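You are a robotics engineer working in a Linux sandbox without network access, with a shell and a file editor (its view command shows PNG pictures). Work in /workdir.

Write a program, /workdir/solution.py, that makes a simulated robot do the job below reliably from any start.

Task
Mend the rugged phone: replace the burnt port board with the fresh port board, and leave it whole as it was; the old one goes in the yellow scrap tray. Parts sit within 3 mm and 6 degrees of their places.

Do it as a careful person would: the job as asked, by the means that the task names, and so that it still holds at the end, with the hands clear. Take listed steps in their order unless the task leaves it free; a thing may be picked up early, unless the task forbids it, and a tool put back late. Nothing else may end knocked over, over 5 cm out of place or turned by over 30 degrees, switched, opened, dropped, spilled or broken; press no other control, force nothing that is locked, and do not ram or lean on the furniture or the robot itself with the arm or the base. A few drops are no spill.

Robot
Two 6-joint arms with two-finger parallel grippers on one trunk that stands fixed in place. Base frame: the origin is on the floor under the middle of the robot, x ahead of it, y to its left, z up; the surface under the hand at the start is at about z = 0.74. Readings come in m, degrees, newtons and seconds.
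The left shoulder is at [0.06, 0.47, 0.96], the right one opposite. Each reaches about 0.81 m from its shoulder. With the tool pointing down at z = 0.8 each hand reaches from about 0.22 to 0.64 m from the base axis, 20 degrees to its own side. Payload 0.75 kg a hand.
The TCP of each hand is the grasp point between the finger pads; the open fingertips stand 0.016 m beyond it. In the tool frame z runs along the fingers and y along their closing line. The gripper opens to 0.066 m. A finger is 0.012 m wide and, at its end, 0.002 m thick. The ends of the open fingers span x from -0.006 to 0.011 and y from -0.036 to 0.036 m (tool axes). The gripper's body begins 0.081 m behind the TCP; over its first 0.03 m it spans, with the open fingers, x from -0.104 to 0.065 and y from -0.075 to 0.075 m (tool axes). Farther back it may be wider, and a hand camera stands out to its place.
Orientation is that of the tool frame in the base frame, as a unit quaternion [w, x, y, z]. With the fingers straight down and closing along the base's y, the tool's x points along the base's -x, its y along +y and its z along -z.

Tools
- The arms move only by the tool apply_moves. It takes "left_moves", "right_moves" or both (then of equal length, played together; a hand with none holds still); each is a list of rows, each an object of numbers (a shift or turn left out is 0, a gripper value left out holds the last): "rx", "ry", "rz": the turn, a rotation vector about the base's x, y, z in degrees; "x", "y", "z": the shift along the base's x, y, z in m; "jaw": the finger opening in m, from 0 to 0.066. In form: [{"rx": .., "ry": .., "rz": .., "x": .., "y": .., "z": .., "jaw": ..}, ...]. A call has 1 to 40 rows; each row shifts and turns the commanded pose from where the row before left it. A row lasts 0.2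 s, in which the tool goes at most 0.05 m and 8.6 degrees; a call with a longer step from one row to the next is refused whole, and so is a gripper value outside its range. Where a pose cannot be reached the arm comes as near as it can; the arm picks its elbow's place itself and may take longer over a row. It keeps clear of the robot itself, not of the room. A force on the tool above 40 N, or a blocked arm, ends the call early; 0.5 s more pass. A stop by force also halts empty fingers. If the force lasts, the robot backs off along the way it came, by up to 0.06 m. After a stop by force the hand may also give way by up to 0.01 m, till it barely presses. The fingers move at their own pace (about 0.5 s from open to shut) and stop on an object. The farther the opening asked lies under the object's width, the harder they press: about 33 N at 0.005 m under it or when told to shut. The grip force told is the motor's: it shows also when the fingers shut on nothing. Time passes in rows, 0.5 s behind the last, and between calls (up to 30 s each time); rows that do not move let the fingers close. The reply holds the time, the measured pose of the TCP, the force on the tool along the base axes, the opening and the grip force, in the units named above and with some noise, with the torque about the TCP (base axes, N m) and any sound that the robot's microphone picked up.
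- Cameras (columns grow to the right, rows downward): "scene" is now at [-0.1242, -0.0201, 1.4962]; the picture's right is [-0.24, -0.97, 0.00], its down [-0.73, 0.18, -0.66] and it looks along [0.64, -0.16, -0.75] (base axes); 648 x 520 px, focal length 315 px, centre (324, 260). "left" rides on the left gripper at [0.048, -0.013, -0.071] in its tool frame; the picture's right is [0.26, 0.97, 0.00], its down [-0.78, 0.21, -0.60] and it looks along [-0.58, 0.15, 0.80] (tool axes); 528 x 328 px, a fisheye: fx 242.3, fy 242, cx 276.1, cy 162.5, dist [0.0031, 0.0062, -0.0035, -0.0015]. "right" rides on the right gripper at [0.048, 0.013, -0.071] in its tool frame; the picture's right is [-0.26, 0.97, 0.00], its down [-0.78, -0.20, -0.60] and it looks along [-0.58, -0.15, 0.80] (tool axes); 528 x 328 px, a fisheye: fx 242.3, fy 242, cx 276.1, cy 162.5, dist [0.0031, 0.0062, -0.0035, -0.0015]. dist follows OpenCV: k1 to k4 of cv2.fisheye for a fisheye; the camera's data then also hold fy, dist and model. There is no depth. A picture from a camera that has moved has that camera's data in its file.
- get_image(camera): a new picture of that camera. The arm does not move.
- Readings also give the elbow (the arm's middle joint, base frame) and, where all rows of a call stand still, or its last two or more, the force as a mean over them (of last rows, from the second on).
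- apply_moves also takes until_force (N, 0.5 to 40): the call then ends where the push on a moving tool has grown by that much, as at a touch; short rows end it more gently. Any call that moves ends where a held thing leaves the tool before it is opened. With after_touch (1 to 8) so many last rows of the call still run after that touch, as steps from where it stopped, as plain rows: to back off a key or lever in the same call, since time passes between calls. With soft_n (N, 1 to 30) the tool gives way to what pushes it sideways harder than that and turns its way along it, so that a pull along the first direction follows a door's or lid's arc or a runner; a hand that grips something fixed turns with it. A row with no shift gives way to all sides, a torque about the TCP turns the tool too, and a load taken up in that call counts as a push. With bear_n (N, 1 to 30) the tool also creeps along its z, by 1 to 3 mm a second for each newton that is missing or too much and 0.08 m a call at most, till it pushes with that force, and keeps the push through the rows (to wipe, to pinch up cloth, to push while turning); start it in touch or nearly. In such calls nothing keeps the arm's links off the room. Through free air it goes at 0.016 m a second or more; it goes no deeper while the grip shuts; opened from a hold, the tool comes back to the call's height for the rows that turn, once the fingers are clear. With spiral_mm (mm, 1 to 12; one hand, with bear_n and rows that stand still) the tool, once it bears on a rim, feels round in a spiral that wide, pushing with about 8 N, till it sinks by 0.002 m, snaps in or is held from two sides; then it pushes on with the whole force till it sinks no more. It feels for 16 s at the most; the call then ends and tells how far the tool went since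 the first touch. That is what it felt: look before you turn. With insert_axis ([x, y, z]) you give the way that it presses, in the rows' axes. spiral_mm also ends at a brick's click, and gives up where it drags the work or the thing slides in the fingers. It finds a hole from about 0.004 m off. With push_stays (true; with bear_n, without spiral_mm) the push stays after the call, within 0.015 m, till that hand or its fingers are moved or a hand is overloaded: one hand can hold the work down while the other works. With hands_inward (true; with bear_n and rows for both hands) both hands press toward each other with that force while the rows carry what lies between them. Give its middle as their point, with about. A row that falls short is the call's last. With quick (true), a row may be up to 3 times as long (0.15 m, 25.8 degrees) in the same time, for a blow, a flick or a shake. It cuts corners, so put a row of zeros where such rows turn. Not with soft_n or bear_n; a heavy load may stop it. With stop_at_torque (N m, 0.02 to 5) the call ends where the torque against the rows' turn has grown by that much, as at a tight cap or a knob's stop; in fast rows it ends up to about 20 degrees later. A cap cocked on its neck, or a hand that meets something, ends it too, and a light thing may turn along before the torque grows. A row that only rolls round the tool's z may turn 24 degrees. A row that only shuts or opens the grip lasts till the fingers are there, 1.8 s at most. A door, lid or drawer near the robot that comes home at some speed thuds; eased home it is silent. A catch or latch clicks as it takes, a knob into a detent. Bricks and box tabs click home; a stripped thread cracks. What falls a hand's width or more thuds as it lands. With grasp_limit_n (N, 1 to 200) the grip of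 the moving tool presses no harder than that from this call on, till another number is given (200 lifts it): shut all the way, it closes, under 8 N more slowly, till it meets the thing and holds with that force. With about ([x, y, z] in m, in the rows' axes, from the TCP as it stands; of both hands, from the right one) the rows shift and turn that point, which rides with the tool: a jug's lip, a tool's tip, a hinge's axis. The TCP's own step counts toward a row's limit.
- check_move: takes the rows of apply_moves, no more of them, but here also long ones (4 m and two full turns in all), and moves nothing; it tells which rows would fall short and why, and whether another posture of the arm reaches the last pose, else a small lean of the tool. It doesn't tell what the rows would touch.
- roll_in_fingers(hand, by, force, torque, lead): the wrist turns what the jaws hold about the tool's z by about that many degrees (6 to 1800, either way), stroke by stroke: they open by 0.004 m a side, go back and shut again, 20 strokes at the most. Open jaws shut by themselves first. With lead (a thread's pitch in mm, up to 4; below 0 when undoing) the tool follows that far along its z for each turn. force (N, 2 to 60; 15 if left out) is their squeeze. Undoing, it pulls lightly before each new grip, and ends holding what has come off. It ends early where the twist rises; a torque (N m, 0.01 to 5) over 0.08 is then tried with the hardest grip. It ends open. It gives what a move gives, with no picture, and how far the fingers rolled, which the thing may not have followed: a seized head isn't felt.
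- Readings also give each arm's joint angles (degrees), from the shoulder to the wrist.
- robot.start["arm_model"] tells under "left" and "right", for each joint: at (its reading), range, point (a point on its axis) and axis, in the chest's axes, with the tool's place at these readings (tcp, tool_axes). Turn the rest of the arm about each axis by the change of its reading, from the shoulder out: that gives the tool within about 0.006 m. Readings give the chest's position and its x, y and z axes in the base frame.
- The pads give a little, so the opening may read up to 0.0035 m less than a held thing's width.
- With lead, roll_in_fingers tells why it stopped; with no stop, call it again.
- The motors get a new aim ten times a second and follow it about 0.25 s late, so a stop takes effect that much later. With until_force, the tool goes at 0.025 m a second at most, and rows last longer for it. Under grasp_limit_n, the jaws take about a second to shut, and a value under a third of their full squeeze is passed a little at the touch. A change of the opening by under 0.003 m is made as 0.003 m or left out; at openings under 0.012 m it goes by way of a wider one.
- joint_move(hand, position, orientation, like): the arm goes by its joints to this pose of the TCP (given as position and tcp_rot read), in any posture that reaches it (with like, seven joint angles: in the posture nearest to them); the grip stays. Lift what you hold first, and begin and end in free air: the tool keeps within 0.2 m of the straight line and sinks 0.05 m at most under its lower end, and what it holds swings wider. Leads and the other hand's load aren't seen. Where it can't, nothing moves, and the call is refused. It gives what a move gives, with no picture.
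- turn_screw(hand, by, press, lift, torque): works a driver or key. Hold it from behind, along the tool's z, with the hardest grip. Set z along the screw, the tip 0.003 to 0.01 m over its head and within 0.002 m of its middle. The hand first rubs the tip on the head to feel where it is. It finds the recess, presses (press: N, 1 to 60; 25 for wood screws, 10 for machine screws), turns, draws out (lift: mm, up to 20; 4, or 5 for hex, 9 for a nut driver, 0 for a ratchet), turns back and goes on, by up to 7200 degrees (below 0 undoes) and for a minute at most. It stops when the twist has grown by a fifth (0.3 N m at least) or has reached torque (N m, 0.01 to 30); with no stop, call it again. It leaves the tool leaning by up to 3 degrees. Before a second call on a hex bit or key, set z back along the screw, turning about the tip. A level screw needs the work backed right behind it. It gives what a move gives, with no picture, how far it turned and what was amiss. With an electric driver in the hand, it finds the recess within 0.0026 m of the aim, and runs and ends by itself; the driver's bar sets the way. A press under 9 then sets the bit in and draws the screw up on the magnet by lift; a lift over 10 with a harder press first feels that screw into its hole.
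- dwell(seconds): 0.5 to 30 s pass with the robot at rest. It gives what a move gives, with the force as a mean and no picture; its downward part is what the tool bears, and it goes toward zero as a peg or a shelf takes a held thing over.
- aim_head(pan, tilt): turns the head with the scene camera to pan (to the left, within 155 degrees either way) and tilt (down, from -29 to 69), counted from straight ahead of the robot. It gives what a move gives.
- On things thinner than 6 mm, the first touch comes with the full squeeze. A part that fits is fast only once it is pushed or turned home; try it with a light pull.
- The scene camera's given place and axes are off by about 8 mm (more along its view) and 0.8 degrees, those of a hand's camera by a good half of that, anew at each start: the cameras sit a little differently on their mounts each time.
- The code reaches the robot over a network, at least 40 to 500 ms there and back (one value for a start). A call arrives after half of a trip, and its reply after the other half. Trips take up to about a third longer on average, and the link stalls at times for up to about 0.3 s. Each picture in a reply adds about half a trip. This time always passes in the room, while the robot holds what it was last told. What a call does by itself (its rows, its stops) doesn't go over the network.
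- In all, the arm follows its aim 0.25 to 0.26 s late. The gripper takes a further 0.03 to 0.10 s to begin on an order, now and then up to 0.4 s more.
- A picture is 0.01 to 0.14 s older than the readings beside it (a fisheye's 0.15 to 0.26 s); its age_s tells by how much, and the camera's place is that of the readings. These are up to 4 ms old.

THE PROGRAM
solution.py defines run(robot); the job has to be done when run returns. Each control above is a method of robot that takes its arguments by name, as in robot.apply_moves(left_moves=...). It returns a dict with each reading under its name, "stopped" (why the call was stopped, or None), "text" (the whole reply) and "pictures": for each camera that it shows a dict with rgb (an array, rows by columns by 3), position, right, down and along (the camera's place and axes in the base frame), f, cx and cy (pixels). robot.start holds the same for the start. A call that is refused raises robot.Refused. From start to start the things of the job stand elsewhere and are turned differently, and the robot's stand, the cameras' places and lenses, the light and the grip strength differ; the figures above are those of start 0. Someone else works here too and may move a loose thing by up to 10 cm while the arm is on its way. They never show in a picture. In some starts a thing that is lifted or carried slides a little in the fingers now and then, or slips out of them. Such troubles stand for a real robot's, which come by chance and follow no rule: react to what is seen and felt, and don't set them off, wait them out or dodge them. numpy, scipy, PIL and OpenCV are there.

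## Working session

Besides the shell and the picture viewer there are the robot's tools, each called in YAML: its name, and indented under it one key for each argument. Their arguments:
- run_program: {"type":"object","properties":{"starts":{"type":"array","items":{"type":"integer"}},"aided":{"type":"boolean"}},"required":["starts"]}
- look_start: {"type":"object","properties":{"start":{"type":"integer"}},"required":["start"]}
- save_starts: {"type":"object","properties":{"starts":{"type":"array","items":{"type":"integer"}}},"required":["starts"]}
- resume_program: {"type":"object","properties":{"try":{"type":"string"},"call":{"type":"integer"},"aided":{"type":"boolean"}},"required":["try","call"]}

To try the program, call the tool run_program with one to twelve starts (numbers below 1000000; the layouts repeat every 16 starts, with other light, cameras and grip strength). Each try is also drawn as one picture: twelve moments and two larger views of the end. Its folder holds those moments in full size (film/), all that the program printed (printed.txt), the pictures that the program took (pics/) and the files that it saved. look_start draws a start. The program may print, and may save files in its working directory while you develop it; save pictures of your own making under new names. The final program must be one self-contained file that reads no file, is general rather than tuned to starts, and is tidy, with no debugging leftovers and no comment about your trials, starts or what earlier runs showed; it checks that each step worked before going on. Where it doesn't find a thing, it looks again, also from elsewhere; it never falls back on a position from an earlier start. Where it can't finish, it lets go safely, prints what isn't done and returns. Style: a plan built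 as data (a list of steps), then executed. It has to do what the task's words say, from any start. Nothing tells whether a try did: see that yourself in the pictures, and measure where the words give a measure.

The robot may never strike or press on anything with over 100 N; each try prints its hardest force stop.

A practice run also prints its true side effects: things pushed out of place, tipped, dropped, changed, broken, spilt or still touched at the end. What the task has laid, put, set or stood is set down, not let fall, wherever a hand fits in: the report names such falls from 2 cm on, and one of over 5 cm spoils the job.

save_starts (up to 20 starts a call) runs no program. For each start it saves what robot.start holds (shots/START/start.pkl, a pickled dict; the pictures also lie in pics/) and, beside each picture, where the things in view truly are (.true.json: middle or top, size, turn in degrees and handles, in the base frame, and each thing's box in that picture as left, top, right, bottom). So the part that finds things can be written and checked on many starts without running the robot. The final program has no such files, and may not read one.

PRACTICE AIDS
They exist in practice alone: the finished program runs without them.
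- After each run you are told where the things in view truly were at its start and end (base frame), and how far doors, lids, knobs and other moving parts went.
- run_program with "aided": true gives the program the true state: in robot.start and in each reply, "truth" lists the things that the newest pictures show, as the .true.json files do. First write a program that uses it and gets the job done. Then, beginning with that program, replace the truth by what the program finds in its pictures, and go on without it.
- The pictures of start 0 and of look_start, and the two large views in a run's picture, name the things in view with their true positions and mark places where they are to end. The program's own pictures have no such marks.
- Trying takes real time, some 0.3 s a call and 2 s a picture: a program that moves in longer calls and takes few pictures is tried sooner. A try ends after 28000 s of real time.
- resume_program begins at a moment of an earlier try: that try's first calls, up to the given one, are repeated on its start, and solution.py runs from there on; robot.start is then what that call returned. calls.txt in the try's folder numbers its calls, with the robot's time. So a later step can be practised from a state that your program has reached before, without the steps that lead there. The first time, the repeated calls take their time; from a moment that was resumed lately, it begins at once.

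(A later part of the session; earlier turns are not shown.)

```bash
cd /workdir && wc -l src/*.py && cat src/a_geom.py src/b_model.py
```

```text
  100 src/a_geom.py
   95 src/b_model.py
  386 src/c_vision.py
  202 src/d_arm.py
  140 src/e_bench.py
  151 src/f_hand.py
  330 src/g_job.py
 1404 total
"""Replace the burnt port board of the rugged phone with the fresh one.

The right hand does the work. Its camera fits simple models of the things to each picture; the screwed-down
holder fixes the work frame, and so tells where the fingertips truly are. The plan is at the end of this file.
"""
from collections import namedtuple

import cv2
import numpy as np
from scipy.spatial.transform import Rotation

MM = 0.001
DEG = np.pi / 180


class Trouble(Exception):
    """Something that keeps a step from being done."""


# ---------------------------------------------------------------- poses

def pose(position=(0, 0, 0), rotation=None):
    """A rigid pose as a 4 x 4 matrix."""
    out = np.eye(4)
    out[:3, 3] = position
    if rotation is not None:
        out[:3, :3] = rotation
    return out


def turn(axis, degrees):
    return Rotation.from_euler(axis, degrees, degrees=True).as_matrix()


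def flat_pose(x, y, z, yaw=0.0):
    return pose((x, y, z), turn("z", yaw))


def hand_pose(position, yaw=0.0, pitch=0.0):
    """The hand pointing down, with its camera facing along the yaw and its tips leaning ahead by the pitch."""
    return pose(position, turn("z", yaw) @ turn("y", -pitch) @ np.diag([-1.0, 1.0, -1.0]))


def inverse(t):
    return pose(-t[:3, :3].T @ t[:3, 3], t[:3, :3].T)


def apply(t, points):
    return np.asarray(points) @ t[:3, :3].T + t[:3, 3]


def nudge(step):
    """The pose of a shift and a rotation vector, six numbers in all."""
    return pose(step[:3], Rotation.from_rotvec(step[3:]).as_matrix())


def as_step(t):
    return np.r_[t[:3, 3], Rotation.from_matrix(t[:3, :3]).as_rotvec()]


def gap(target, actual):
    """Shift and rotation vector, along the outer axes, from one pose to another."""
    rotation = Rotation.from_matrix(target[:3, :3] @ actual[:3, :3].T)
    return np.r_[target[:3, 3] - actual[:3, 3], rotation.as_rotvec()]


def shifted(t, step):
    """A pose shifted along the outer axes and, with six numbers, turned about them."""
    rotation = t[:3, :3] if len(step) == 3 else nudge(step)[:3, :3] @ t[:3, :3]
    return pose(t[:3, 3] + step[:3], rotation)


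def raised(t, height):
    return shifted(t, np.array([0, 0, height]))


def yaw_of(t):
    return np.degrees(np.arctan2(t[1, 0], t[0, 0]))


def wrap(degrees):
    return (degrees + 180) % 360 - 180


def spread(shift_mm, turn_deg):
    """Six sizes for a pose's shift and turn; each argument is one number or three."""
    return np.r_[np.broadcast_to(shift_mm, 3) * MM, np.broadcast_to(turn_deg, 3) * DEG]


def lattice(x=None, y=None, z=None, rx=None, ry=None, rz=None):
    """All steps with some shifts (mm) and turns (degrees), each given as its reach and stride."""
    values = [np.arange(-int(axis[0] / axis[1]), int(axis[0] / axis[1]) + 1) * axis[1] if axis else [0]
              for axis in (x, y, z, rx, ry, rz)]
    return np.stack(np.meshgrid(*values), -1).reshape(-1, 6) * spread(1, 1)


def grid(half_x, half_y, cell):
    """Places on a level grid about the origin, by rows of y and columns of x."""
    return np.stack(np.meshgrid(*[np.arange(-int(half / cell), int(half / cell) + 1) * cell
                                  for half in (half_x, half_y)], [0.0]), -1)[:, :, 0]


# ---------------------------------------------------------------- what the things look like
# A shape is a list of upright blocks: x, y, width, length, corner radius, bottom, top (mm) and colour. A block's top
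# shows as an edge; with "foot" its bottom does too, with "plain" neither does, and a "hollow" block is edges alone.
# A "soft" block marks a shape that is rounded off, so that only its outline shows, and less sharply.

BENCH_Z = 0.74
COLOURS = {"bench": (120, 150, 130), "blue": (60, 80, 130), "black": (45, 47, 48), "orange": (200, 105, 45),
           "steel": (175, 180, 180), "green": (90, 160, 115), "gold": (225, 205, 120), "rest": (165, 165, 160),
           "yellow": (170, 145, 20), "floor": (125, 130, 135), "label": (175, 180, 170), "band": (45, 135, 80),
           "flex": (200, 125, 50), "brown": (45, 36, 25), "foil": (100, 103, 98), "rib": (62, 64, 66),
           "tin": (220, 222, 222)}


def disc(x, y, size, bottom, top, colour):
    return (x, y, size, size, size / 2, bottom, top, colour)


def capped(x, y, width, length, radius, bottom, top, side, colour):
    return [(x, y, width, length, radius, bottom, top - 0.05, side, "plain"),
            (x, y, width, length, radius, top - 0.05, top, colour)]


def rib(x, y, width, length, height):
    return (x, y, width, length, 0, 7, 7 + height, "rib", "foot")


def brackets(y, width, length, across, along, height):
    """Four corner brackets, 1.4 mm thick, round a pocket."""
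    w, l = width / 2 + 1.4, length / 2 + 1.4
    return [block for i in (-1, 1) for j in (-1, 1) for block in (
        rib(i * (w - across / 2), y + j * (l - 0.7), across, 1.4, height),
        rib(i * (w - 0.7), y + j * (l - along / 2), 1.4, along, height))]


def walls(width, length, thickness, bottom, top):
    across, along, rest = width - thickness, length - thickness, (thickness / 2, bottom, top, "yellow", "plain")
    return [block for side in (-0.5, 0.5) for block in (
        (0, side * along, across, thickness, *rest), (side * across, 0, thickness, along, *rest))]


def board(base, metal):
    return ([(0, 0, 56.3, 20.2, 1, 0, 1.15, base)] + capped(14.7, -1.8, 18.7, 11.6, 0.3, 1.15, 7.75, base, metal)
            + capped(0.15, 6.4, 7.6, 7, 0.5, 1.15, 4.1, base, metal))


SHAPES = {
    "holder": [(0, 0, 116, 200, 6, 0, 10, "blue", "foot")]
    + [disc(x, y, 6.2, 10, 10.5, "steel") for x in (-51.1, 51.1) for y in (-93.6, 93.6)],
    "phone": [(0, 0, 75.8, 159.8, 7, 0, 7, "black", "foot"), (0, 19, 70.3, 114.4, 1, 7, 7.05, "floor"),
              (0, -61.15, 75.5, 37.6, 7, 7, 18.5, "black"), (6, -61.2, 46.25, 22.15, 5.5, 18.5, 19.6, "orange")]
    + [disc(x, -61.2, 11.75, 19.6, 20.4, "steel") for x in (4, 19.05)]
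    + [disc(x, -61.2, 7.65, 20.4, 20.45, "black") for x in (4, 19.05)]
    + [disc(x, y, 3.55, 18.5, 18.8, "steel") for x in (-31.1, 31.1) for y in (-48.3, -73.4)]
    + brackets(62.05, 57.2, 21.2, 10.4, 8.9, 2.85) + brackets(5.95, 49.05, 77.05, 15.5, 13.85, 2.6)
    + [rib(-12.1, y, 13.5, 1.75, 4.3) for y in (50.55, 73.55)]
    + [rib(x, y, 2.4, 12.4, 4.7) for x in (-33.25, 33.25) for y in (-31.6, 70.1)],
    "cover": [(0, 0, 76.2, 121.8, 5.5, 0, 12.9, "orange", "foot"),
              (0, -7.8, 23.6, 51.6, 3.3, 12.9, 21.6, "black", "foot")],
    "battery": capped(0, -11.9, 48.15, 76.3, 2.1, 0, 9.6, "foil", "label")
    + [(0, 22.15, 48.15, 8.2, 0.2, 9.6, 9.65, "band"), (-16, 37.2, 12.35, 26.6, 0.3, 9.85, 10.45, "flex")],
    "speaker": [(0, 0, 21.85, 19.85, 2.4, 0, 7.8, "black", "foot"), (0, 0, 16.25, 14.15, 3.4, 7.8, 8.1, "steel")],
    "burnt board": board("brown", "brown"),
    "fresh board": board("green", "tin") + [(x, -4.5, 4.2, 5.3, 0.2, 1.15, 1.65, "gold") for x in (-22.05, -14.05)],
    "board rest": [(0, 0, 90, 60, 5.2, 0, 3.85, "rest"), (0, 0, 44, 10, 0.5, 3.85, 12, "rest", "plain")],
    "tray": [(0, 0, 108, 88, 8, 0, 25, "yellow", "hollow", "soft"), (0, 0, 106, 85, 8, 0, 4, "yellow", "foot")]
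    + walls(106, 85, 4, 0, 23) + walls(108, 88, 5, 23, 25),
}

# A part's seat in the phone, the height of the ribs round it and how far off it may lie there; the hand's pose on
# it, its width between the fingers and their opening before and after (mm, degrees).
Part = namedtuple("Part", "seat ribs leeway grasp width opening")


def part(seat, ribs, leeway, tips, yaw, pitch, width, opening):
    return Part(pose(np.array(seat) * MM), ribs * MM, spread((leeway[0], leeway[1], 1.5), (4, 4, leeway[2])),
                hand_pose(np.array(tips) * MM, yaw, pitch), width * MM, opening * MM)


PARTS = {
    "cover": part((0, 19, 7), 4.7, (1.6, 1.6, 1.5), (0, -7.8, 14.8), 0, 0, 50.8, 62),
    "battery": part((0, 17.9, 7), 2.6, (1.1, 1.1, 1.5), (0, -12, 2.4), 90, 0, 47.1, 60),
    "speaker": part((-16.7, 62, 8.3), 3.0, (1.8, 1.2, 4.5), (0, 0, 4.4), 0, 12, 18.8, 28),
    "burnt board": part((0, 62, 7), 2.85, (1.1, 1.1, 2.0), (13.4, -1.75, 3.6), 0, 16, 10.8, 19),
    "fresh board": part((0, 62, 7), 2.85, (1.1, 1.1, 2.0), (13.4, -1.75, 3.6), 0, 16, 10.8, 19),
}

# The hand's frame lies between the fingertips. A finger is given by its edges and by cuts across it (mm).
TIPS = pose((4.3 * MM, 0, 15 * MM))
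MOUNT = nudge(np.array([42.7, 11.0, -83.0, -25.68, -33.36, 100.83]) * spread(1, 1))
FINGER_EDGES = [((-5.8, 0.06, -2.16), (-29.55, 6.63, -66), 30), ((3.5, -0.05, 0), (-3.5, -0.13, -0.05), 8),
                ((11.71, 17.73, -36), (5.04, 2.23, -1.44), 24)]
FINGER_CUTS = [(0, -5, 5, 0, 1.6), (-55, -25.5, 15.4, 5.5, 26.3), (-62, -28, 23, 6.2, 26), (-66, -30, 24.7, 6.6, 26),
               (-71, -31.5, 24, 7, 26), (-76, -32, 20, 7.5, 26), (-92, -32, 20, 8, 26)]
```

```bash
cd /workdir && cat src/c_vision.py
```

```text
# ---------------------------------------------------------------- pictures

DARK_LEVEL = 15.0
LENS_CIRCLE = 262


class View:
    """One picture with its lens and the camera's pose."""

    def __init__(self, picture):
        self.rgb = np.ascontiguousarray(picture["rgb"])
        self.focal = np.array([picture["f"], picture.get("fy", picture["f"])])
        self.centre = np.array([picture["cx"], picture["cy"]])
        self.dist = picture.get("dist") if picture.get("model") == "fisheye" else None
        axes = np.array([picture["right"], picture["down"], picture["along"]]).T
        self.pose = pose(picture["position"], Rotation.from_matrix(axes).as_matrix())
        self.colour = self.rgb.astype(np.float32) + DARK_LEVEL
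        self.clear = np.ones(self.rgb.shape[:2], np.uint8)
        if self.dist is not None:
            v, u = np.indices(self.clear.shape)
            self.clear[np.hypot(u - self.centre[0], v - self.centre[1]) > LENS_CIRCLE] = 0

    def _bend(self, angle):
        k, a2 = self.dist, angle * angle
        return 1 + a2 * (k[0] + a2 * (k[1] + a2 * (k[2] + a2 * k[3])))

    def pixels(self, points):
        """Pixels of points given in the camera's frame."""
        xy, z = points[..., :2], points[..., 2:]
        if self.dist is None:
            return self.centre + self.focal * xy / np.maximum(z, 1e-6)
        radius = np.linalg.norm(xy, axis=-1, keepdims=True) + 1e-12
        angle = np.arctan2(radius, z)
        return self.centre + self.focal * xy / radius * angle * self._bend(angle)

    def project(self, points):
        return self.pixels(apply(inverse(self.pose), points))

    def rays(self, pixels):
        """Unit directions of pixels, in the camera's frame."""
        xy = (np.asarray(pixels, float) - self.centre) / self.focal
        radius = np.linalg.norm(xy, axis=-1, keepdims=True) + 1e-12
        angle = np.arctan(radius) if self.dist is None else radius
        for _ in range(0 if self.dist is None else 4):
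            angle = radius / self._bend(angle)
        return np.concatenate([np.sin(angle) * xy / radius, np.cos(angle)], -1)

    def cover(self, solids):
        """A mask of what some convex solids cover, each given by its corners."""
        covered = np.zeros_like(self.clear)
        for corners in solids:
            cv2.fillConvexPoly(covered, cv2.convexHull(self.project(corners).round().astype(np.int32)), 1)
        return cv2.dilate(covered, np.ones((3, 3), np.uint8))

    def hide(self, solids):
        self.clear = self.clear * (1 - self.cover(solids))

    def sees(self, pixels):
        return sample(self.clear, pixels, cv2.INTER_NEAREST) > 0


def sample(image, pixels, mode=cv2.INTER_LINEAR):
    """The image's values at an array of pixel places; zero outside of it."""
    flat = np.asarray(pixels, np.float32).reshape(-1, 2)
    padded = np.zeros(((len(flat) // 1024 + 1) * 1024, 2), np.float32)
    padded[:len(flat)] = flat
    values = cv2.remap(image, padded.reshape(-1, 1024, 2), None, mode)
    values = values.reshape(len(padded), *image.shape[2:])[:len(flat)]
    return values.reshape(np.shape(pixels)[:-1] + image.shape[2:])


# ---------------------------------------------------------------- shapes and their edges

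SIDE_SHADE = 0.5
FAINT_STEP = 0.16
SEARCH_CELLS = 110
COLOUR_WEIGHT = np.eye(3) - 0.5 / 3
FIXED = spread(0, 0)
FLAT = spread((1, 1, 0), (0, 0, 1))
ASKEW = spread(4, 7)

Match = namedtuple("Match", "share count")
Marks = namedtuple("Marks", "points normals steps tangents", defaults=[None])


def outline(width, length, radius):
    """Points 2 mm apart round a rectangle with rounded corners, and the tangents there."""
    def middles(run):
        count = max(round(run / (2 * MM)), 0)
        return (np.arange(count) + 0.5) / max(count, 1)

    points, tangents, half = [], [], np.array([width, length]) / 2
    for out in np.array([[1, 0], [0, 1], [-1, 0], [0, -1]]):
        along = np.array([-out[1], out[0]])
        run = 2 * (abs(along) @ half - radius)
        for share in middles(run):
            points.append(out * half + along * run * (share - 0.5))
            tangents.append(along)
        for a in middles(radius * np.pi / 2) * np.pi / 2:
            points.append((out + along) * (half - radius) + radius * (out * np.cos(a) + along * np.sin(a)))
            tangents.append(along * np.cos(a) - out * np.sin(a))
    return np.array(points), np.array(tangents)


class Shape:
    """A solid built of upright blocks, with points along its edges."""

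    def __init__(self, blocks):
        solid = [block for block in blocks if "hollow" not in block]
        self.blocks = np.array([block[:7] for block in solid], float) * MM
        self.colours = np.array([COLOURS[block[7]] for block in solid], float)
        points, tangents, self.solids = [], [], []
        for block in blocks:
            x, y, width, length, radius, bottom, top = np.array(block[:7]) * MM
            ring, along = outline(width, length, radius)
            rings = [np.c_[ring + (x, y), np.full(len(ring), z)] for z in (top, bottom)]
            self.solids.append(np.vstack(rings))
            for edge in rings[:0 if "plain" in block else 2 if "foot" in block else 1]:
                points.append(edge)
                tangents.append(np.c_[along, np.zeros(len(ring))])
        self.points, self.tangents = np.vstack(points), np.vstack(tangents)
        self.size = abs(np.vstack(self.solids)).max(0)
        self.blur, self.shade = (2, 1) if any("soft" in block for block in blocks) else (1, SIDE_SHADE)

    def cast(self, origin, rays):
        """Distance and colour of what each ray meets first."""
        x, y, width, length, radius, bottom, top = self.blocks.T
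        half = np.c_[width, length, top - bottom] / 2
        start = origin - np.c_[x, y, (top + bottom) / 2]
        rays = np.where(abs(rays) < 1e-9, 1e-9, rays)
        middle, reach = -start / rays[:, None], half / abs(rays)[:, None]
        enter, leave = middle - reach, (middle + reach).min(-1)
        depth, level = enter.max(-1), enter.argmax(-1) == 2
        depth[(depth > leave) | (leave < 0)] = np.inf
        i, j = np.nonzero(np.isfinite(depth))
        hit = start[j, :2] + rays[i, :2] * depth[i, j, None]
        inner = half[j, :2] - radius[j, None]
        corner = (abs(hit) > inner).all(1) & (np.linalg.norm(abs(hit) - inner, axis=1) > radius[j])
        i, j, off = i[corner], j[corner], (hit - np.sign(hit) * inner)[corner]
        a, b = (rays[i, :2] ** 2).sum(1), (off * rays[i, :2]).sum(1)
        root = b * b - a * ((off ** 2).sum(1) - radius[j] ** 2)
        farther = depth[i, j] - (b + np.sqrt(np.maximum(root, 0))) / a
        depth[i, j] = np.where((root > 0) & (b < 0) & (farther < leave[i, j]), farther, np.inf)
        level[i, j] = False
        rows, first = np.arange(len(rays)), depth.argmin(1)
        return depth[rows, first], self.colours[first] * np.where(level[rows, first], 1, self.shade)[:, None]


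class Fingers:
    """The fingers at some opening, in the hand's frame, whose origin lies between their tips."""

    blur = 1

    def __init__(self, width):
        sides, half = [np.array([1, side, 1]) * MM for side in (-1, 1)], np.array([0, width / 2 / MM, 0])
        points, tangents = [], []
        for side in sides:
            for start, end, count in FINGER_EDGES:
                points.append((np.linspace(start, end, count) + half) * side)
                tangents.append(np.tile(np.subtract(start, end) * side * side[1], (count, 1)))
        self.points, tangents = np.vstack(points), np.vstack(tangents)
        self.tangents = tangents / np.linalg.norm(tangents, axis=1, keepdims=True)
        cuts = np.array(FINGER_CUTS, float)
        cuts = np.vstack([np.linspace(cuts[0], cuts[1], 6)[:-1], cuts[1:]])
        rings = np.stack([cuts[:, [x, y, 0]] for x in (1, 2) for y in (3, 4)], 1) + half
        self.solids = [pair * side for side in sides for pair in np.concatenate([rings[1:], rings[:-1]], 1)]


class Body:
    """A shape at a pose in the work frame. While it is held, it is known by the marks on its face."""

    def __init__(self, shape, at, name=None):
        self.shape, self.pose, self.name, self.marks = shape, at, name, None

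    def solids(self):
        return [apply(self.pose, corners) for corners in self.shape.solids]


def cast(bodies, origin, rays):
    """Distance and colour that the bodies, or the bench behind them, show along some rays."""
    depth, colour = np.full(len(rays), np.inf), np.tile(np.array(COLOURS["bench"], float), (len(rays), 1))
    for body in bodies:
        d, c = body.shape.cast(apply(inverse(body.pose), origin), rays @ body.pose[:3, :3])
        colour[d < depth] = c[d < depth]
        depth = np.minimum(depth, d)
    return depth, colour


def from_above(bodies, places):
    """Height and colour of the bodies, or of the bench, at some places."""
    origin = places.mean(0) + (0, 0, 50)
    rays = (places - origin) / np.linalg.norm(places - origin, axis=1, keepdims=True)
    depth, colour = cast(bodies, origin, rays)
    return np.maximum(origin[2] + depth * rays[:, 2], BENCH_Z), colour


def shape_marks(view, body, bodies, anywhere=False):
    """The points on a body's edges that a view should show, with the step in colour across each."""
    local = inverse(view.pose) @ body.pose
    index = np.nonzero(view.sees(view.pixels(apply(local, body.shape.points))) | anywhere)[0]
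    points, tangents = body.shape.points[index], body.shape.tangents[index]
    seen = apply(local, points)
    pixels = view.pixels(seen)
    along = view.pixels(apply(local, points + tangents * 0.1 * MM)) - pixels
    normals = along[:, ::-1] * (1, -1) / (np.linalg.norm(along, axis=1, keepdims=True) + 1e-12)
    rays = view.rays(np.vstack([pixels, pixels + normals, pixels - normals]))
    depth, colour = cast(bodies, view.pose[:3, 3], rays @ view.pose[:3, :3].T)
    if isinstance(body.shape, Fingers):
        colour[2 * len(index):] = COLOURS["black"]
    tones = np.log(colour + DARK_LEVEL).reshape(3, -1, 3)
    steps = (tones[1] - tones[2]) @ COLOUR_WEIGHT
    keep = depth[:len(index)] > np.linalg.norm(seen, axis=1) - 0.3 * MM
    keep &= np.linalg.norm(steps, axis=1) > FAINT_STEP
    return Marks(points[keep], normals[keep], steps[keep], tangents[keep])


def face_marks(view, body):
    """The sharpest edges that a picture shows within a body's outline, as points on that body; None if too few."""
    def on_body(pixels):
        local = inverse(body.pose) @ view.pose
        rays = view.rays(pixels) @ local[:3, :3].T
        return local[:3, 3] + rays * body.shape.cast(local[:3, 3], rays)[0][:, None]

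    inside = view.cover(body.solids())
    inside[inside > 0] = np.isfinite(on_body(np.argwhere(inside)[:, ::-1])[:, 2])
    inside = cv2.erode(inside, np.ones((7, 7), np.uint8)) * cv2.erode(view.clear, np.ones((3, 3), np.uint8))
    tone = np.log(cv2.GaussianBlur(view.colour, (0, 0), 1.0))
    dx, dy = ((cv2.Sobel(tone.mean(2), -1, *order) * 1000).astype(np.int16) for order in ((1, 0), (0, 1)))
    v, u = np.nonzero(cv2.Canny(dx, dy, 350, 500, L2gradient=True) * inside)
    if len(v) < 40:
        return None
    pixels, normals = np.c_[u, v], np.c_[dx[v, u], dy[v, u]] / np.hypot(dx[v, u], dy[v, u])[:, None]
    steps = (sample(tone, pixels + 1.5 * normals) - sample(tone, pixels - 1.5 * normals)) @ COLOUR_WEIGHT
    sizes = np.linalg.norm(steps, axis=1)
    best = np.argsort(-sizes)[:min(400, (sizes > 0.35 * np.percentile(sizes, 90)).sum())]
    edges = Edges(view, body, Marks(on_body(pixels[best]), normals[best], steps[best]))
    edges.find(2)
    keep = (edges.weights > 0) & (abs(edges.errors()) < 1)
    return Marks(on_body(edges.targets[keep]), edges.normals[keep], steps[best][keep])


def edges_of(view, body, bodies):
    return Edges(view, body, body.marks or shape_marks(view, body, bodies))


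class Edges:
    """The marks of a body in a view."""

    def __init__(self, view, body, marks):
        self.view, self.body, self.points, self.normals = view, body, marks.points, marks.normals
        self.pixels = view.project(apply(body.pose, self.points))
        self.sizes = np.linalg.norm(marks.steps, axis=1)
        self.filters = (marks.steps / self.sizes[:, None]) @ COLOUR_WEIGHT

    def find(self, reach):
        """Seek each edge along its normal; notes its place and how strong it is there."""
        view, offsets = self.view, np.arange(-2 * reach - 4, 2 * reach + 5) / 2
        across = self.pixels[:, None] + offsets[:, None] * self.normals[:, None]
        along = self.normals[:, None, ::-1] * (1, -1)
        colours = sum(sample(view.colour, across + s * along) for s in (-1, 0, 1)) / 3 + 1e-3
        steps = (colours[:, 4:] + colours[:, 3:-1] - colours[:, 1:-3] - colours[:, :-4]) * 0.75
        clear, offsets, colours = view.sees(across), offsets[2:-2], colours[:, 2:-2]
        steps[~(clear[:, 4:] & clear[:, :-4])] = 0
        rise = np.einsum("nkc,nc->nk", steps / np.maximum(colours, DARK_LEVEL), self.filters)
        peak = (rise[:, 1:-1] >= rise[:, 2:]) & (rise[:, 1:-1] > rise[:, :-2])
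        merit = np.minimum(rise[:, 1:-1] / self.sizes[:, None], 0.8) * (1 - 0.4 * abs(offsets[1:-1]) / reach)
        rows, best = np.arange(len(rise)), np.where(peak, merit, -1).argmax(1) + 1
        strength = rise[rows, best] * peak[rows, best - 1]
        self.weights = (strength > np.maximum(0.2 * self.sizes, FAINT_STEP / 2)) * np.clip(strength / 0.5, 0, 1)
        plain = np.einsum("nkc,nc->nk", steps, self.filters / np.maximum(colours[rows, best], DARK_LEVEL))
        near = abs(np.arange(len(offsets)) - best[:, None]) <= 2
        best = np.where(near, plain, -np.inf)[:, 1:-1].argmax(1) + 1
        low, top, high = plain[rows, best - 1], plain[rows, best], plain[rows, best + 1]
        fine = np.clip((high - low) / np.maximum(2 * (2 * top - low - high), 1e-6), -1, 1) / 2
        self.targets = self.pixels + (offsets[best] + fine)[:, None] * self.normals

    def errors(self):
        return ((self.view.project(apply(self.body.pose, self.points)) - self.targets) * self.normals).sum(1)

    def scores(self, steps, blur, by_camera=False):
        """How well the picture shows the edges after each of some steps of the body, or turns of the camera."""
        view, local, scores = self.view, inverse(self.view.pose) @ self.body.pose, []
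        tone, across = np.log(cv2.GaussianBlur(view.colour, (0, 0), blur)), self.normals * blur * 1.3
        for chunk in np.array_split(steps, len(steps) // 1000 + 1):
            turns = Rotation.from_rotvec(chunk[:, 3:]).as_matrix()
            pixels = view.pixels(apply(local, self.points) @ turns if by_camera else
                                 apply(local, self.points @ turns.transpose(0, 2, 1) + chunk[:, None, :3]))
            rise = np.einsum("knc,nc->kn", sample(tone, pixels + across) - sample(tone, pixels - across), self.filters)
            clear = view.sees(pixels + 1.5 * across) & view.sees(pixels - 1.5 * across)
            scores.append((np.clip(rise / self.sizes, -0.3, 0.6) * clear).sum(1))
        return np.concatenate(scores)


def slopes(view, local, points, normals):
    """How far points move along their normals in the picture as their frame is nudged."""
    seen = apply(local, points)
    pixels = view.pixels(seen)
    rates = np.stack([((view.pixels(seen + axis * 1e-6) - pixels) * normals).sum(1) / 1e-6
                      for axis in local[:3, :3].T], 1)
    return np.c_[rates, np.cross(points, rates)]


def fit(views, bodies, loose, reaches=(6, 4, 2, 2), priors=None):
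    """Move the cameras and the bodies in loose, each within its doubt, till their edges meet the pictures'.

    Returns, for each of these bodies, the share of its edge points that agree and the number in sight.
    """
    things, fitted = list(loose), [thing for thing in loose if thing not in views]
    priors = [(priors or {}).get(thing, thing.pose) for thing in things]
    sigma = np.concatenate([np.maximum(loose[thing], 1e-7) for thing in things])
    for reach in reaches:
        edges = [edges_of(view, body, bodies) for view in views for body in fitted]
        for e in edges:
            e.find(max(reach, 2 * e.body.shape.blur))
        for width in (reach, reach / 2, max(reach / 3, 0.8), max(reach / 4, 0.6)):
            matrix = np.diag(sigma ** -2)
            vector = np.concatenate([as_step(inverse(p) @ t.pose) for p, t in zip(priors, things)]) / sigma ** 2
            for e in edges:
                errors, local = e.errors(), inverse(e.view.pose) @ e.body.pose
                rows = np.zeros((len(errors), len(sigma)))
                for k, thing in enumerate(things):
                    if thing is e.body:
                        rows[:, 6 * k:6 * k + 6] = slopes(e.view, local, e.points, e.normals)
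                    elif thing is e.view:
                        rows[:, 6 * k:6 * k + 6] = -slopes(e.view, np.eye(4), apply(local, e.points), e.normals)
                weights = e.weights / (e.body.shape.blur ** 2 + (errors / width) ** 2) ** 2
                matrix += rows.T @ (rows * weights[:, None])
                vector += rows.T @ (errors * weights)
            for thing, step in zip(things, -np.linalg.solve(matrix, vector).reshape(-1, 6)):
                thing.pose = thing.pose @ nudge(step)
    agree = {body: np.concatenate([(abs(e.errors()) < 1.2 * body.shape.blur) & (e.weights > 0)
                                   for e in edges if e.body is body]) for body in fitted}
    return {body: Match(a.sum() / max(len(a), 1), len(a)) for body, a in agree.items()}


def best_step(steps, scores):
    """The step with the highest score; of steps that are nearly as good, the shortest."""
    lengths = ((steps / np.maximum(abs(steps).max(0), 1e-9)) ** 2).sum(1)
    return nudge(steps[(scores - 0.02 * lengths * (abs(scores).max() + 1)).argmax()])


def snap(view, bodies, marks, steps):
    """Turn the camera by that of some steps after which the edges of the bodies in marks show best."""
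    scores = sum(edges_of(view, body, bodies).scores(steps, 2.0, by_camera=True) for body in marks)
    view.pose = view.pose @ best_step(steps, scores)


def scan(views, bodies, body, steps):
    """Move a body by that of some steps, in its own frame, after which its edges show best."""
    scores = sum(edges_of(view, body, bodies).scores(steps, 1.5) for view in views)
    body.pose = body.pose @ best_step(steps, scores)


def seek(view, shape, middle):
    """The poses round a place, best first and turned any way, at which a picture shows a shape's edges."""
    cell = np.clip(shape.size[:2].min() / 12, 1.4 * MM, 4 * MM)
    margin, span = int(np.linalg.norm(shape.size[:2]) / cell) + 3, 2 * SEARCH_CELLS + 1
    area = grid(*[(SEARCH_CELLS + margin + 0.5) * cell] * 2, cell) + middle
    tone, plans, found = np.log(cv2.GaussianBlur(view.colour, (0, 0), 0.7)), {}, []
    for height in set(shape.points[:, 2]):
        pixels = view.project(area + (0, 0, height))
        plan = np.where(view.sees(pixels)[..., None], sample(tone, pixels), np.nan)
        plans[height] = cv2.GaussianBlur(plan, (3, 3), 0)
    for yaw in range(-180, 180, 6):
        body, scores = Body(shape, flat_pose(*middle, yaw)), np.zeros((span, span), np.float32)
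        marks, rotation = shape_marks(view, body, [body], anywhere=True), body.pose[:2, :2].T
        edges = Edges(view, body, marks)
        places = edges.points[:, :2] @ rotation / cell + margin
        sides = marks.tangents[:, 1::-1] * (-1.3, 1.3) @ rotation
        for k in np.linspace(0, len(places) - 1, 70).astype(int):
            corners = np.rint([places[k] + sides[k], places[k] - sides[k]]).astype(int)
            one, other = (plans[edges.points[k, 2]][y:y + span, x:x + span] for x, y in corners)
            rise = cv2.transform(one - other, edges.filters[k:k + 1] / edges.sizes[k])
            scores += np.nan_to_num(np.clip(rise, -0.3, 0.5))
        for _ in range(3):
            _, score, _, (column, row) = cv2.minMaxLoc(scores)
            cv2.circle(scores, (column, row), margin // 2, 0, -1)
            found.append((score, flat_pose(*area[row + margin, column + margin], yaw)))
    best = []
    for _, at in sorted(found, key=lambda entry: -entry[0]):
        steps = [gap(at, other) for other in best]
        if len(best) < 6 and all(np.linalg.norm(step[:2]) > 15 * MM or abs(step[5]) > 45 * DEG for step in steps):
            best.append(at)
    return best
```

```bash
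cd /workdir && cat src/d_arm.py src/e_bench.py
```

```text
# ---------------------------------------------------------------- the arm

JOINTS = [0, 1, 3, 4, 5, 6]
PLAY = np.array([0.3, 0.8, 0.3, 0.18, 0.1, 0.25]) * DEG
SAG = np.array([0.0, 2.3, 1.3, 0.0, 0.0, 0.0]) * DEG
SHOULDER_MOST = 66.0 * DEG
ELBOW_LEAST = 28.0 * DEG
STILL = {"x": 0.0}
ROW_KEYS = ("x", "y", "z", "rx", "ry", "rz")
CREEP_TIME = np.array([15.0, 40.0, 12.0, 30.0, 30.0, 40.0])
SMALL_TURN = np.array([0.1, 0.08, 0.15, 0.1, 0.05, 0.15]) * DEG


class Chain:
    """The arm's kinematics."""

    def __init__(self, start):
        model, chest = start["arm_model"]["right"], np.array(start["chest position"])
        self.zero = np.radians(model["at"])[JOINTS]
        self.range = np.radians(model["range"])[JOINTS]
        self.range[1, 1], self.range[2, 0] = SHOULDER_MOST, ELBOW_LEAST
        self.points = np.array(model["point"])[JOINTS] + chest
        axes = np.array(model["axis"])[JOINTS]
        self.axes = axes / np.linalg.norm(axes, axis=1, keepdims=True)
        self.tool = pose(model["tcp"] + chest, Rotation.from_matrix(np.transpose(model["tool_axes"])).as_matrix())

    def forward(self, joints):
        """The tool's pose and its Jacobian."""
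        turns = Rotation.from_rotvec(self.axes * (joints - self.zero)[:, None]).as_matrix()
        link, axes, points = np.eye(4), [], []
        for axis, point, rotation in zip(self.axes, self.points, turns):
            axes.append(link[:3, :3] @ axis)
            points.append(apply(link, point))
            link = link @ pose(point - rotation @ point, rotation)
        tool = link @ self.tool
        return tool, np.vstack([np.cross(axes, tool[:3, 3] - np.array(points)).T, np.transpose(axes)])

    def solve(self, target, joints):
        """The joint angles next to the given ones that put the tool at the target; None if there are none."""
        for _ in range(40):
            tool, jacobian = self.forward(joints)
            step = np.linalg.solve(jacobian.T @ jacobian + 1e-7 * np.eye(6), jacobian.T @ gap(target, tool))
            joints = joints + step * min(1, 0.3 / (abs(step).max() + 1e-12))
            if abs(step).max() < 1e-6:
                return joints
        return None

    def allows(self, joints, margin=0):
        return joints is not None and ((joints > self.range[:, 0] + margin) & (joints < self.range[:, 1] - margin)).all()

    def posture(self, target):
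        """The joint angles, with the elbow up, that put the tool at the target; None if there are none."""
        away = target[:3, 3] - self.points[0]
        bearing = np.degrees(np.arctan2(away[1], away[0]))
        return self.solve(target, np.radians([bearing, 40, 65, 0, 75, wrap(bearing - yaw_of(target) + 180)]))


class Arm:
    """The right arm. A joint follows only once its aim leads it by its play, and it sags under gravity."""

    def __init__(self, robot):
        self.robot, self.chain, self.heard = robot, Chain(robot.start), []
        self.play, self.lead, self.offset, self.free_offset = PLAY * 0.9, np.zeros(6), np.zeros(6), np.zeros(6)
        self.time = robot.start["time"]
        self.note(robot.start)
        self.aim = self.joints.copy()

    def note(self, reply):
        w, *xyz = reply["right_tcp_rot"]
        read = pose(reply["right_position"], Rotation.from_quat([*xyz, w]).as_matrix())
        joints = np.radians(reply["right_joint angles"])[JOINTS]
        tool, jacobian = self.chain.forward(joints)
        weights = 1 / spread(0.1, 0.045)
        matrix = np.vstack([jacobian * weights[:, None], np.eye(6) / (0.03 * DEG)])
        self.joints = joints + np.linalg.lstsq(matrix, np.r_[gap(read, tool) * weights, np.zeros(6)], rcond=None)[0]
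        self.read, self.jacobian = self.chain.forward(self.joints)
        self.width, self.twist = reply["right_grip_width"], reply["right_ft_torque"][2]
        for line in reply["text"].splitlines():
            self.heard += line.replace(",", " ").split()[1:] if line.startswith("heard:") else []
        self.lead *= np.exp((self.time - reply["time"]) / CREEP_TIME)
        self.time = reply["time"]

    def aim_for(self, joints, lead=0):
        """The aim that leads these joint angles by so much, with the sag made up for."""
        return joints - SAG * abs(self.chain.forward(joints)[1][2]) + self.offset + lead

    def anchor(self):
        """Set the aim outright, since rows only ever add to it."""
        self.offset, self.lead = self.free_offset, np.zeros(6)
        self.aim = self.aim_for(self.joints)
        target = self.chain.forward(self.aim)[0]
        orientation = np.roll(Rotation.from_matrix(target[:3, :3]).as_quat(), 1)
        like = np.insert(np.degrees(self.aim), 2, 0.0)
        self.note(self.robot.joint_move(hand="right", position=target[:3, 3].tolist(),
                                        orientation=orientation.tolist(), like=like.tolist()))

    def send(self, aims, free=True):
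        """Lead the aim through some joint angles. In free air, learn how far off they end."""
        rows, lead, last = [], self.lead, self.chain.forward(self.aim)[0]
        for aim in aims:
            target = self.chain.forward(aim)[0]
            step = gap(target, last)
            count = int(max(np.linalg.norm(step[:3]) / 0.049, np.linalg.norm(step[3:]) / (8.5 * DEG))) + 1
            rows += [dict(zip(ROW_KEYS, (step / count / spread(1 / MM, 1)).tolist()))] * count
            lead, last, self.aim = np.clip(lead + aim - self.aim, -self.play, self.play), target, aim
        for first in range(0, len(rows), 39):
            self.play_rows(rows[first:first + 39] + [STILL])
        self.lead = lead
        if free:
            self.offset = self.offset + 0.3 * (self.aim - self.aim_for(self.joints, self.lead))

    def play_rows(self, rows, **options):
        reply = self.robot.apply_moves(right_moves=rows, **options)
        self.note(reply)
        if reply["stopped"]:
            raise Trouble(f"the arm was {reply['stopped']}")

    def path(self, start, targets, stride):
        """Joint angles along straight lines through some poses."""
        path = [self.joints]
        for target in targets:
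            step = gap(target, start)
            count = int(max(np.linalg.norm(step[:3]) / stride, np.linalg.norm(step[3:]) / (7.5 * DEG))) + 1
            for k in range(1, count + 1):
                path.append(self.chain.solve(shifted(start, step * k / count), path[-1]))
                if path[-1] is None:
                    break
            if not self.chain.allows(path[-1]):
                raise Trouble("a pose is out of reach")
            start = target

    def glide(self, *targets, stride=0.04, free=True):
        """Go straight through some poses, to within a few millimetres."""
        path = self.path(self.read, targets, stride)
        leads = np.clip(np.diff(path, axis=0) * 6, -self.play, self.play)
        aims = [self.aim_for(joints, lead) for joints, lead in zip(path[1:], leads)]
        self.send([self.aim_for(path[0], 0.7 * leads[0])] + aims + [aims[-1], self.aim_for(path[-1])], free)
        self.free_offset = self.offset

    def push(self, step, rows=1):
        """Shift the aim, and with six numbers turn it, without regard to the play."""
        start, aims = self.chain.forward(self.aim)[0], [self.aim]
        for k in range(1, rows + 1):
            aims.append(self.chain.solve(shifted(start, np.asarray(step) * k / rows), aims[-1]))
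            if aims[-1] is None:
                raise Trouble("a pose is out of reach")
        self.send(aims[1:], free=False)

    def hop(self, target):
        """A short move in which only the joints that must turn are led past their play."""
        step = np.linalg.solve(self.jacobian, gap(target, self.read))
        goal, sides = self.joints + step, np.clip(step / SMALL_TURN, -1, 1)
        self.send([self.aim_for(goal, sides * self.play)] * 2 + [self.aim_for(goal)])
        self.play = np.clip(self.play + 0.2 * sides * (goal - self.joints), 0.6 * PLAY, 1.4 * PLAY)
        if np.linalg.norm(self.jacobian[:3] @ (self.offset - self.free_offset)) > 7 * MM:
            raise Trouble("something holds the hand back")

    def trim(self, error, point, urge):
        """Work off a small level error of a point by shifting the aim only, since every turn of the aim jolts the tool.

        Sideways the base joint creeps. Outward the wrist follows, as the shoulder's aim moves within its play.
        """
        rates = self.jacobian[:3] + np.cross(self.jacobian[3:].T, point - self.read[:3, 3]).T
        sideways, outward = np.linalg.solve(rates[:2, [0, 4]], error[:2])
        slack = abs(np.sign(outward) * self.play[4] - self.lead[4])
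        step = np.zeros(6)
        step[0] = (self.aim_for(self.joints) - self.aim)[0] + urge * np.clip(6 * sideways, -self.play[0], self.play[0])
        step[4] = 0.7 * outward + 0.5 * np.clip(outward / (0.1 * DEG), -1, 1) * slack
        step[1] = -step[4]
        self.push(self.jacobian[:3] @ step)

    def settle(self, target, frame, within, tries):
        """Bring a frame that rides on the tool to where it is with the tool at the target, within six bounds."""
        trims = 0
        for _ in range(tries):
            error = gap(target @ frame, self.read @ frame)
            off = abs(error) > within
            if not off.any():
                return
            if off[2:].any() or np.linalg.norm(error[:2]) > 1.8 * MM or trims == 7:
                self.hop(target)
                trims = 0
            else:
                self.trim(error, (self.read @ frame)[:3, 3], 0.9 + 0.08 * trims)
                trims += 1

    def jaws(self, width):
        self.play_rows([{"jaw": float(width)}, STILL])

    def grip(self):
        """Shut gently, so that the arm gives way to a part that is off centre, and then squeeze."""
        for limit in (8, 200):
            self.play_rows([{"jaw": 0.0}, STILL], grasp_limit_n=limit)

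    def press(self, force):
        """Push along the fingers with some force, and draw back."""
        self.play_rows([STILL] * 12, bear_n=force)
        self.play_rows([{"z": 0.008}] * 4 + [STILL])
        self.anchor()


# ---------------------------------------------------------------- the bench

MAP_CELL = 2 * MM
MAP_REACH = 0.36
ARM_REACH = 0.58


def agrees(match, share=0.5):
    return match.count >= 12 and match.share >= share


class Bench:
    """The things whose places are known, and a map of the distance to everything else."""

    def __init__(self):
        self.shapes = {name: Shape(blocks) for name, blocks in SHAPES.items()}
        self.things, self.last_seen, self.middle, self.clearance = {}, {}, None, None

    def bodies(self, but=None):
        return [body for body in self.things.values() if body is not but]

    def put(self, name, at):
        self.things[name] = Body(self.shapes[name], at, name)

    def lose(self, name):
        self.last_seen[name] = self.things.pop(name).pose[:2, 3]

    def seat(self, name):
        return self.things["phone"].pose @ PARTS[name].seat

    def put_phone(self, at):
        """Take the holder to stand at some pose, with the whole phone in it. Returns what shows of them."""
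        self.middle = at[:2, 3]
        self.put("holder", at)
        self.put("phone", raised(at, 10 * MM))
        for name in ("cover", "battery", "speaker", "burnt board"):
            self.put(name, self.seat(name))
        return [self.things[name] for name in ("holder", "phone", "cover")]

    def match_phone(self, view, middle):
        """The pose, round some place, at which a picture shows the closed phone in its holder; or None."""
        told, best = view.pose, (0.6, None)
        for at in seek(view, self.shapes["holder"], (*middle, BENCH_Z)):
            group = self.put_phone(at)
            matches = fit([view], group, {view: spread(10, 1.5), **dict.fromkeys(group, FIXED)}, (4, 3, 2)).values()
            at, view.pose = told @ inverse(view.pose) @ at, told
            if all(agrees(match, best[0]) for match in matches):
                best = min(match.share for match in matches), at
        return best[1]

    def level_under(self, body):
        """The height at which a body would lie level where it is."""
        x, y, width, length = body.shape.blocks[0, :4]
        places = apply(body.pose, grid(width / 2, length / 2, 4 * MM).reshape(-1, 3) + (x, y, 0))
        below = [other for other in self.bodies(body) if body.name in PARTS or other.name == "holder"]
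        below = [other for other in below if other.name != "cover"]
        return np.percentile(from_above(below, places)[0], 85)

    def levelled(self, body):
        return flat_pose(*body.pose[:2, 3], self.level_under(body), yaw_of(body.pose))

    def refit(self, views, body):
        """Fit a body that may have shifted in its plane. Returns the match."""
        bodies = self.bodies(body) + [body]
        scan(views, bodies, body, lattice(x=(8, 1), y=(8, 1), rz=(8, 2)))
        return fit(views, bodies, {body: 3 * FLAT})[body]

    def refit_askew(self, views, body):
        """Fit a part that may lie level or askew, which takes pictures from two sides. Returns the match."""
        bodies, start, body.pose = self.bodies(body) + [body], body.pose, self.levelled(body)
        level, flat = self.refit(views, body), body.pose
        fits = [(fit(views, bodies, {body: ASKEW})[body], body.pose)]
        for body.pose in [] if agrees(fits[0][0], 0.85) else [flat, start]:
            scan(views, bodies, body, lattice((4, 1), (4, 1), (6, 1.5), (16, 8), (16, 8)))
            fits.append((fit(views, bodies, {body: ASKEW})[body], body.pose))
        match, body.pose = max(fits, key=lambda entry: entry[0].share)
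        if match.share < level.share or (abs(gap(body.pose, flat)) < spread(0.9, 4))[2:5].all():
            match, body.pose = level, flat
        return match

    def locate(self, view, name, middle):
        """Seek a thing in a picture, round some place, taking it to lie level. Returns the match, or None."""
        body, eye, found = Body(self.shapes[name], flat_pose(*middle, BENCH_Z), name), view.pose[:3, 3], []
        level = self.level_under(body)
        for body.pose in seek(view, body.shape, (*middle, level)):
            rise = (self.level_under(body) - level) / (eye[2] - level)
            body.pose = shifted(body.pose, (eye - body.pose[:3, 3]) * rise)
            if self.clearance is None or self.room(self.clearance, body.pose[:3, 3]) > 0:
                body.pose = self.levelled(body)
                match = self.refit([view], body)
                if agrees(match, 0.45 if name in PARTS else 0.7):
                    found.append((match.share * match.count ** 0.5, match, body.pose))
        if not found:
            return None
        _, match, at = max(found, key=lambda entry: entry[0])
        self.put(name, at)
        return match

    def map_clutter(self, view):
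        """Note, for each place, the distance to the next that shows neither the bench top nor a known thing."""
        places = grid(MAP_REACH, MAP_REACH, MAP_CELL) + (*self.middle, BENCH_Z)
        pixels = view.project(places)
        seen = view.sees(pixels)
        view.hide([corners for body in self.bodies() for corners in body.solids()])
        known = cv2.dilate((seen & ~view.sees(pixels)).astype(np.uint8), np.ones((7, 7), np.uint8)) > 0
        tones = np.log(cv2.GaussianBlur(sample(view.colour, pixels), (0, 0), 1.2) + 1e-3)
        hues = tones - tones.mean(-1, keepdims=True)
        near = seen & ~known & (np.linalg.norm(places[..., :2] - self.middle, axis=-1) < 0.15)
        bare = seen & (np.linalg.norm(hues - np.median(hues[near], axis=0), axis=-1) < 0.09)
        clutter = cv2.morphologyEx((~bare & ~known).astype(np.uint8), cv2.MORPH_OPEN, np.ones((3, 3), np.uint8))
        self.clearance = cv2.distanceTransform(1 - clutter, cv2.DIST_L2, 5) * MAP_CELL

    def cells(self, points):
        return (points[..., :2] - self.middle + MAP_REACH) / MAP_CELL

    def room(self, distances, points):
        return sample(distances, self.cells(points), cv2.INTER_NEAREST)

    def free_spots(self, name, shoulder):
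        """Poses, best first, at which a part can lie on the bench within the hand's reach, room and sight."""
        taken = np.zeros(self.clearance.shape, np.uint8)
        for corners in (c for body in self.bodies(self.things[name]) for c in body.solids()):
            cv2.fillConvexPoly(taken, cv2.convexHull(self.cells(corners).round().astype(np.int32)), 1)
        nearest = np.minimum(cv2.distanceTransform(1 - taken, cv2.DIST_L2, 5) * MAP_CELL, self.clearance)
        grasp, half = PARTS[name].grasp, self.shapes[name].size
        fingers = grid(6 * MM, PARTS[name].opening / 2 + 6 * MM, 3 * MM).reshape(-1, 3)
        sight = grid(0, 9 * MM, 3 * MM).reshape(-1, 3) + (28 * MM, 0, 0)
        footprint = np.vstack([grid(1, 1, 1 / 6).reshape(-1, 3) * half, apply(grasp, np.vstack([fingers, sight]))])
        places, spots = grid(0.27, 0.27, 5 * MM).reshape(-1, 1, 3) + (*self.middle, BENCH_Z), []
        for yaw in range(-120, 61, 15):
            rotation = turn("z", yaw).T
            room = self.room(nearest, places + footprint @ rotation).min(1)
            tips = places[:, 0] + grasp[:3, 3] @ rotation
            overhead = self.room(self.clearance, tips) * (np.linalg.norm((tips - shoulder)[:, :2], axis=1) < ARM_REACH)
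            way = np.linalg.norm(places[:, 0] - self.seat(name)[:3, 3], axis=1)
            merit = 8 * np.minimum(room, 14 * MM) + 3 * np.minimum(overhead, 65 * MM) - way - 0.1 * MM * abs(yaw)
            spots += [(merit[k], (*places[k, 0], yaw)) for k in np.nonzero((room > 5 * MM) & (overhead > 40 * MM))[0]]
        return (flat_pose(*spot) for _, spot in sorted(spots, reverse=True))
```

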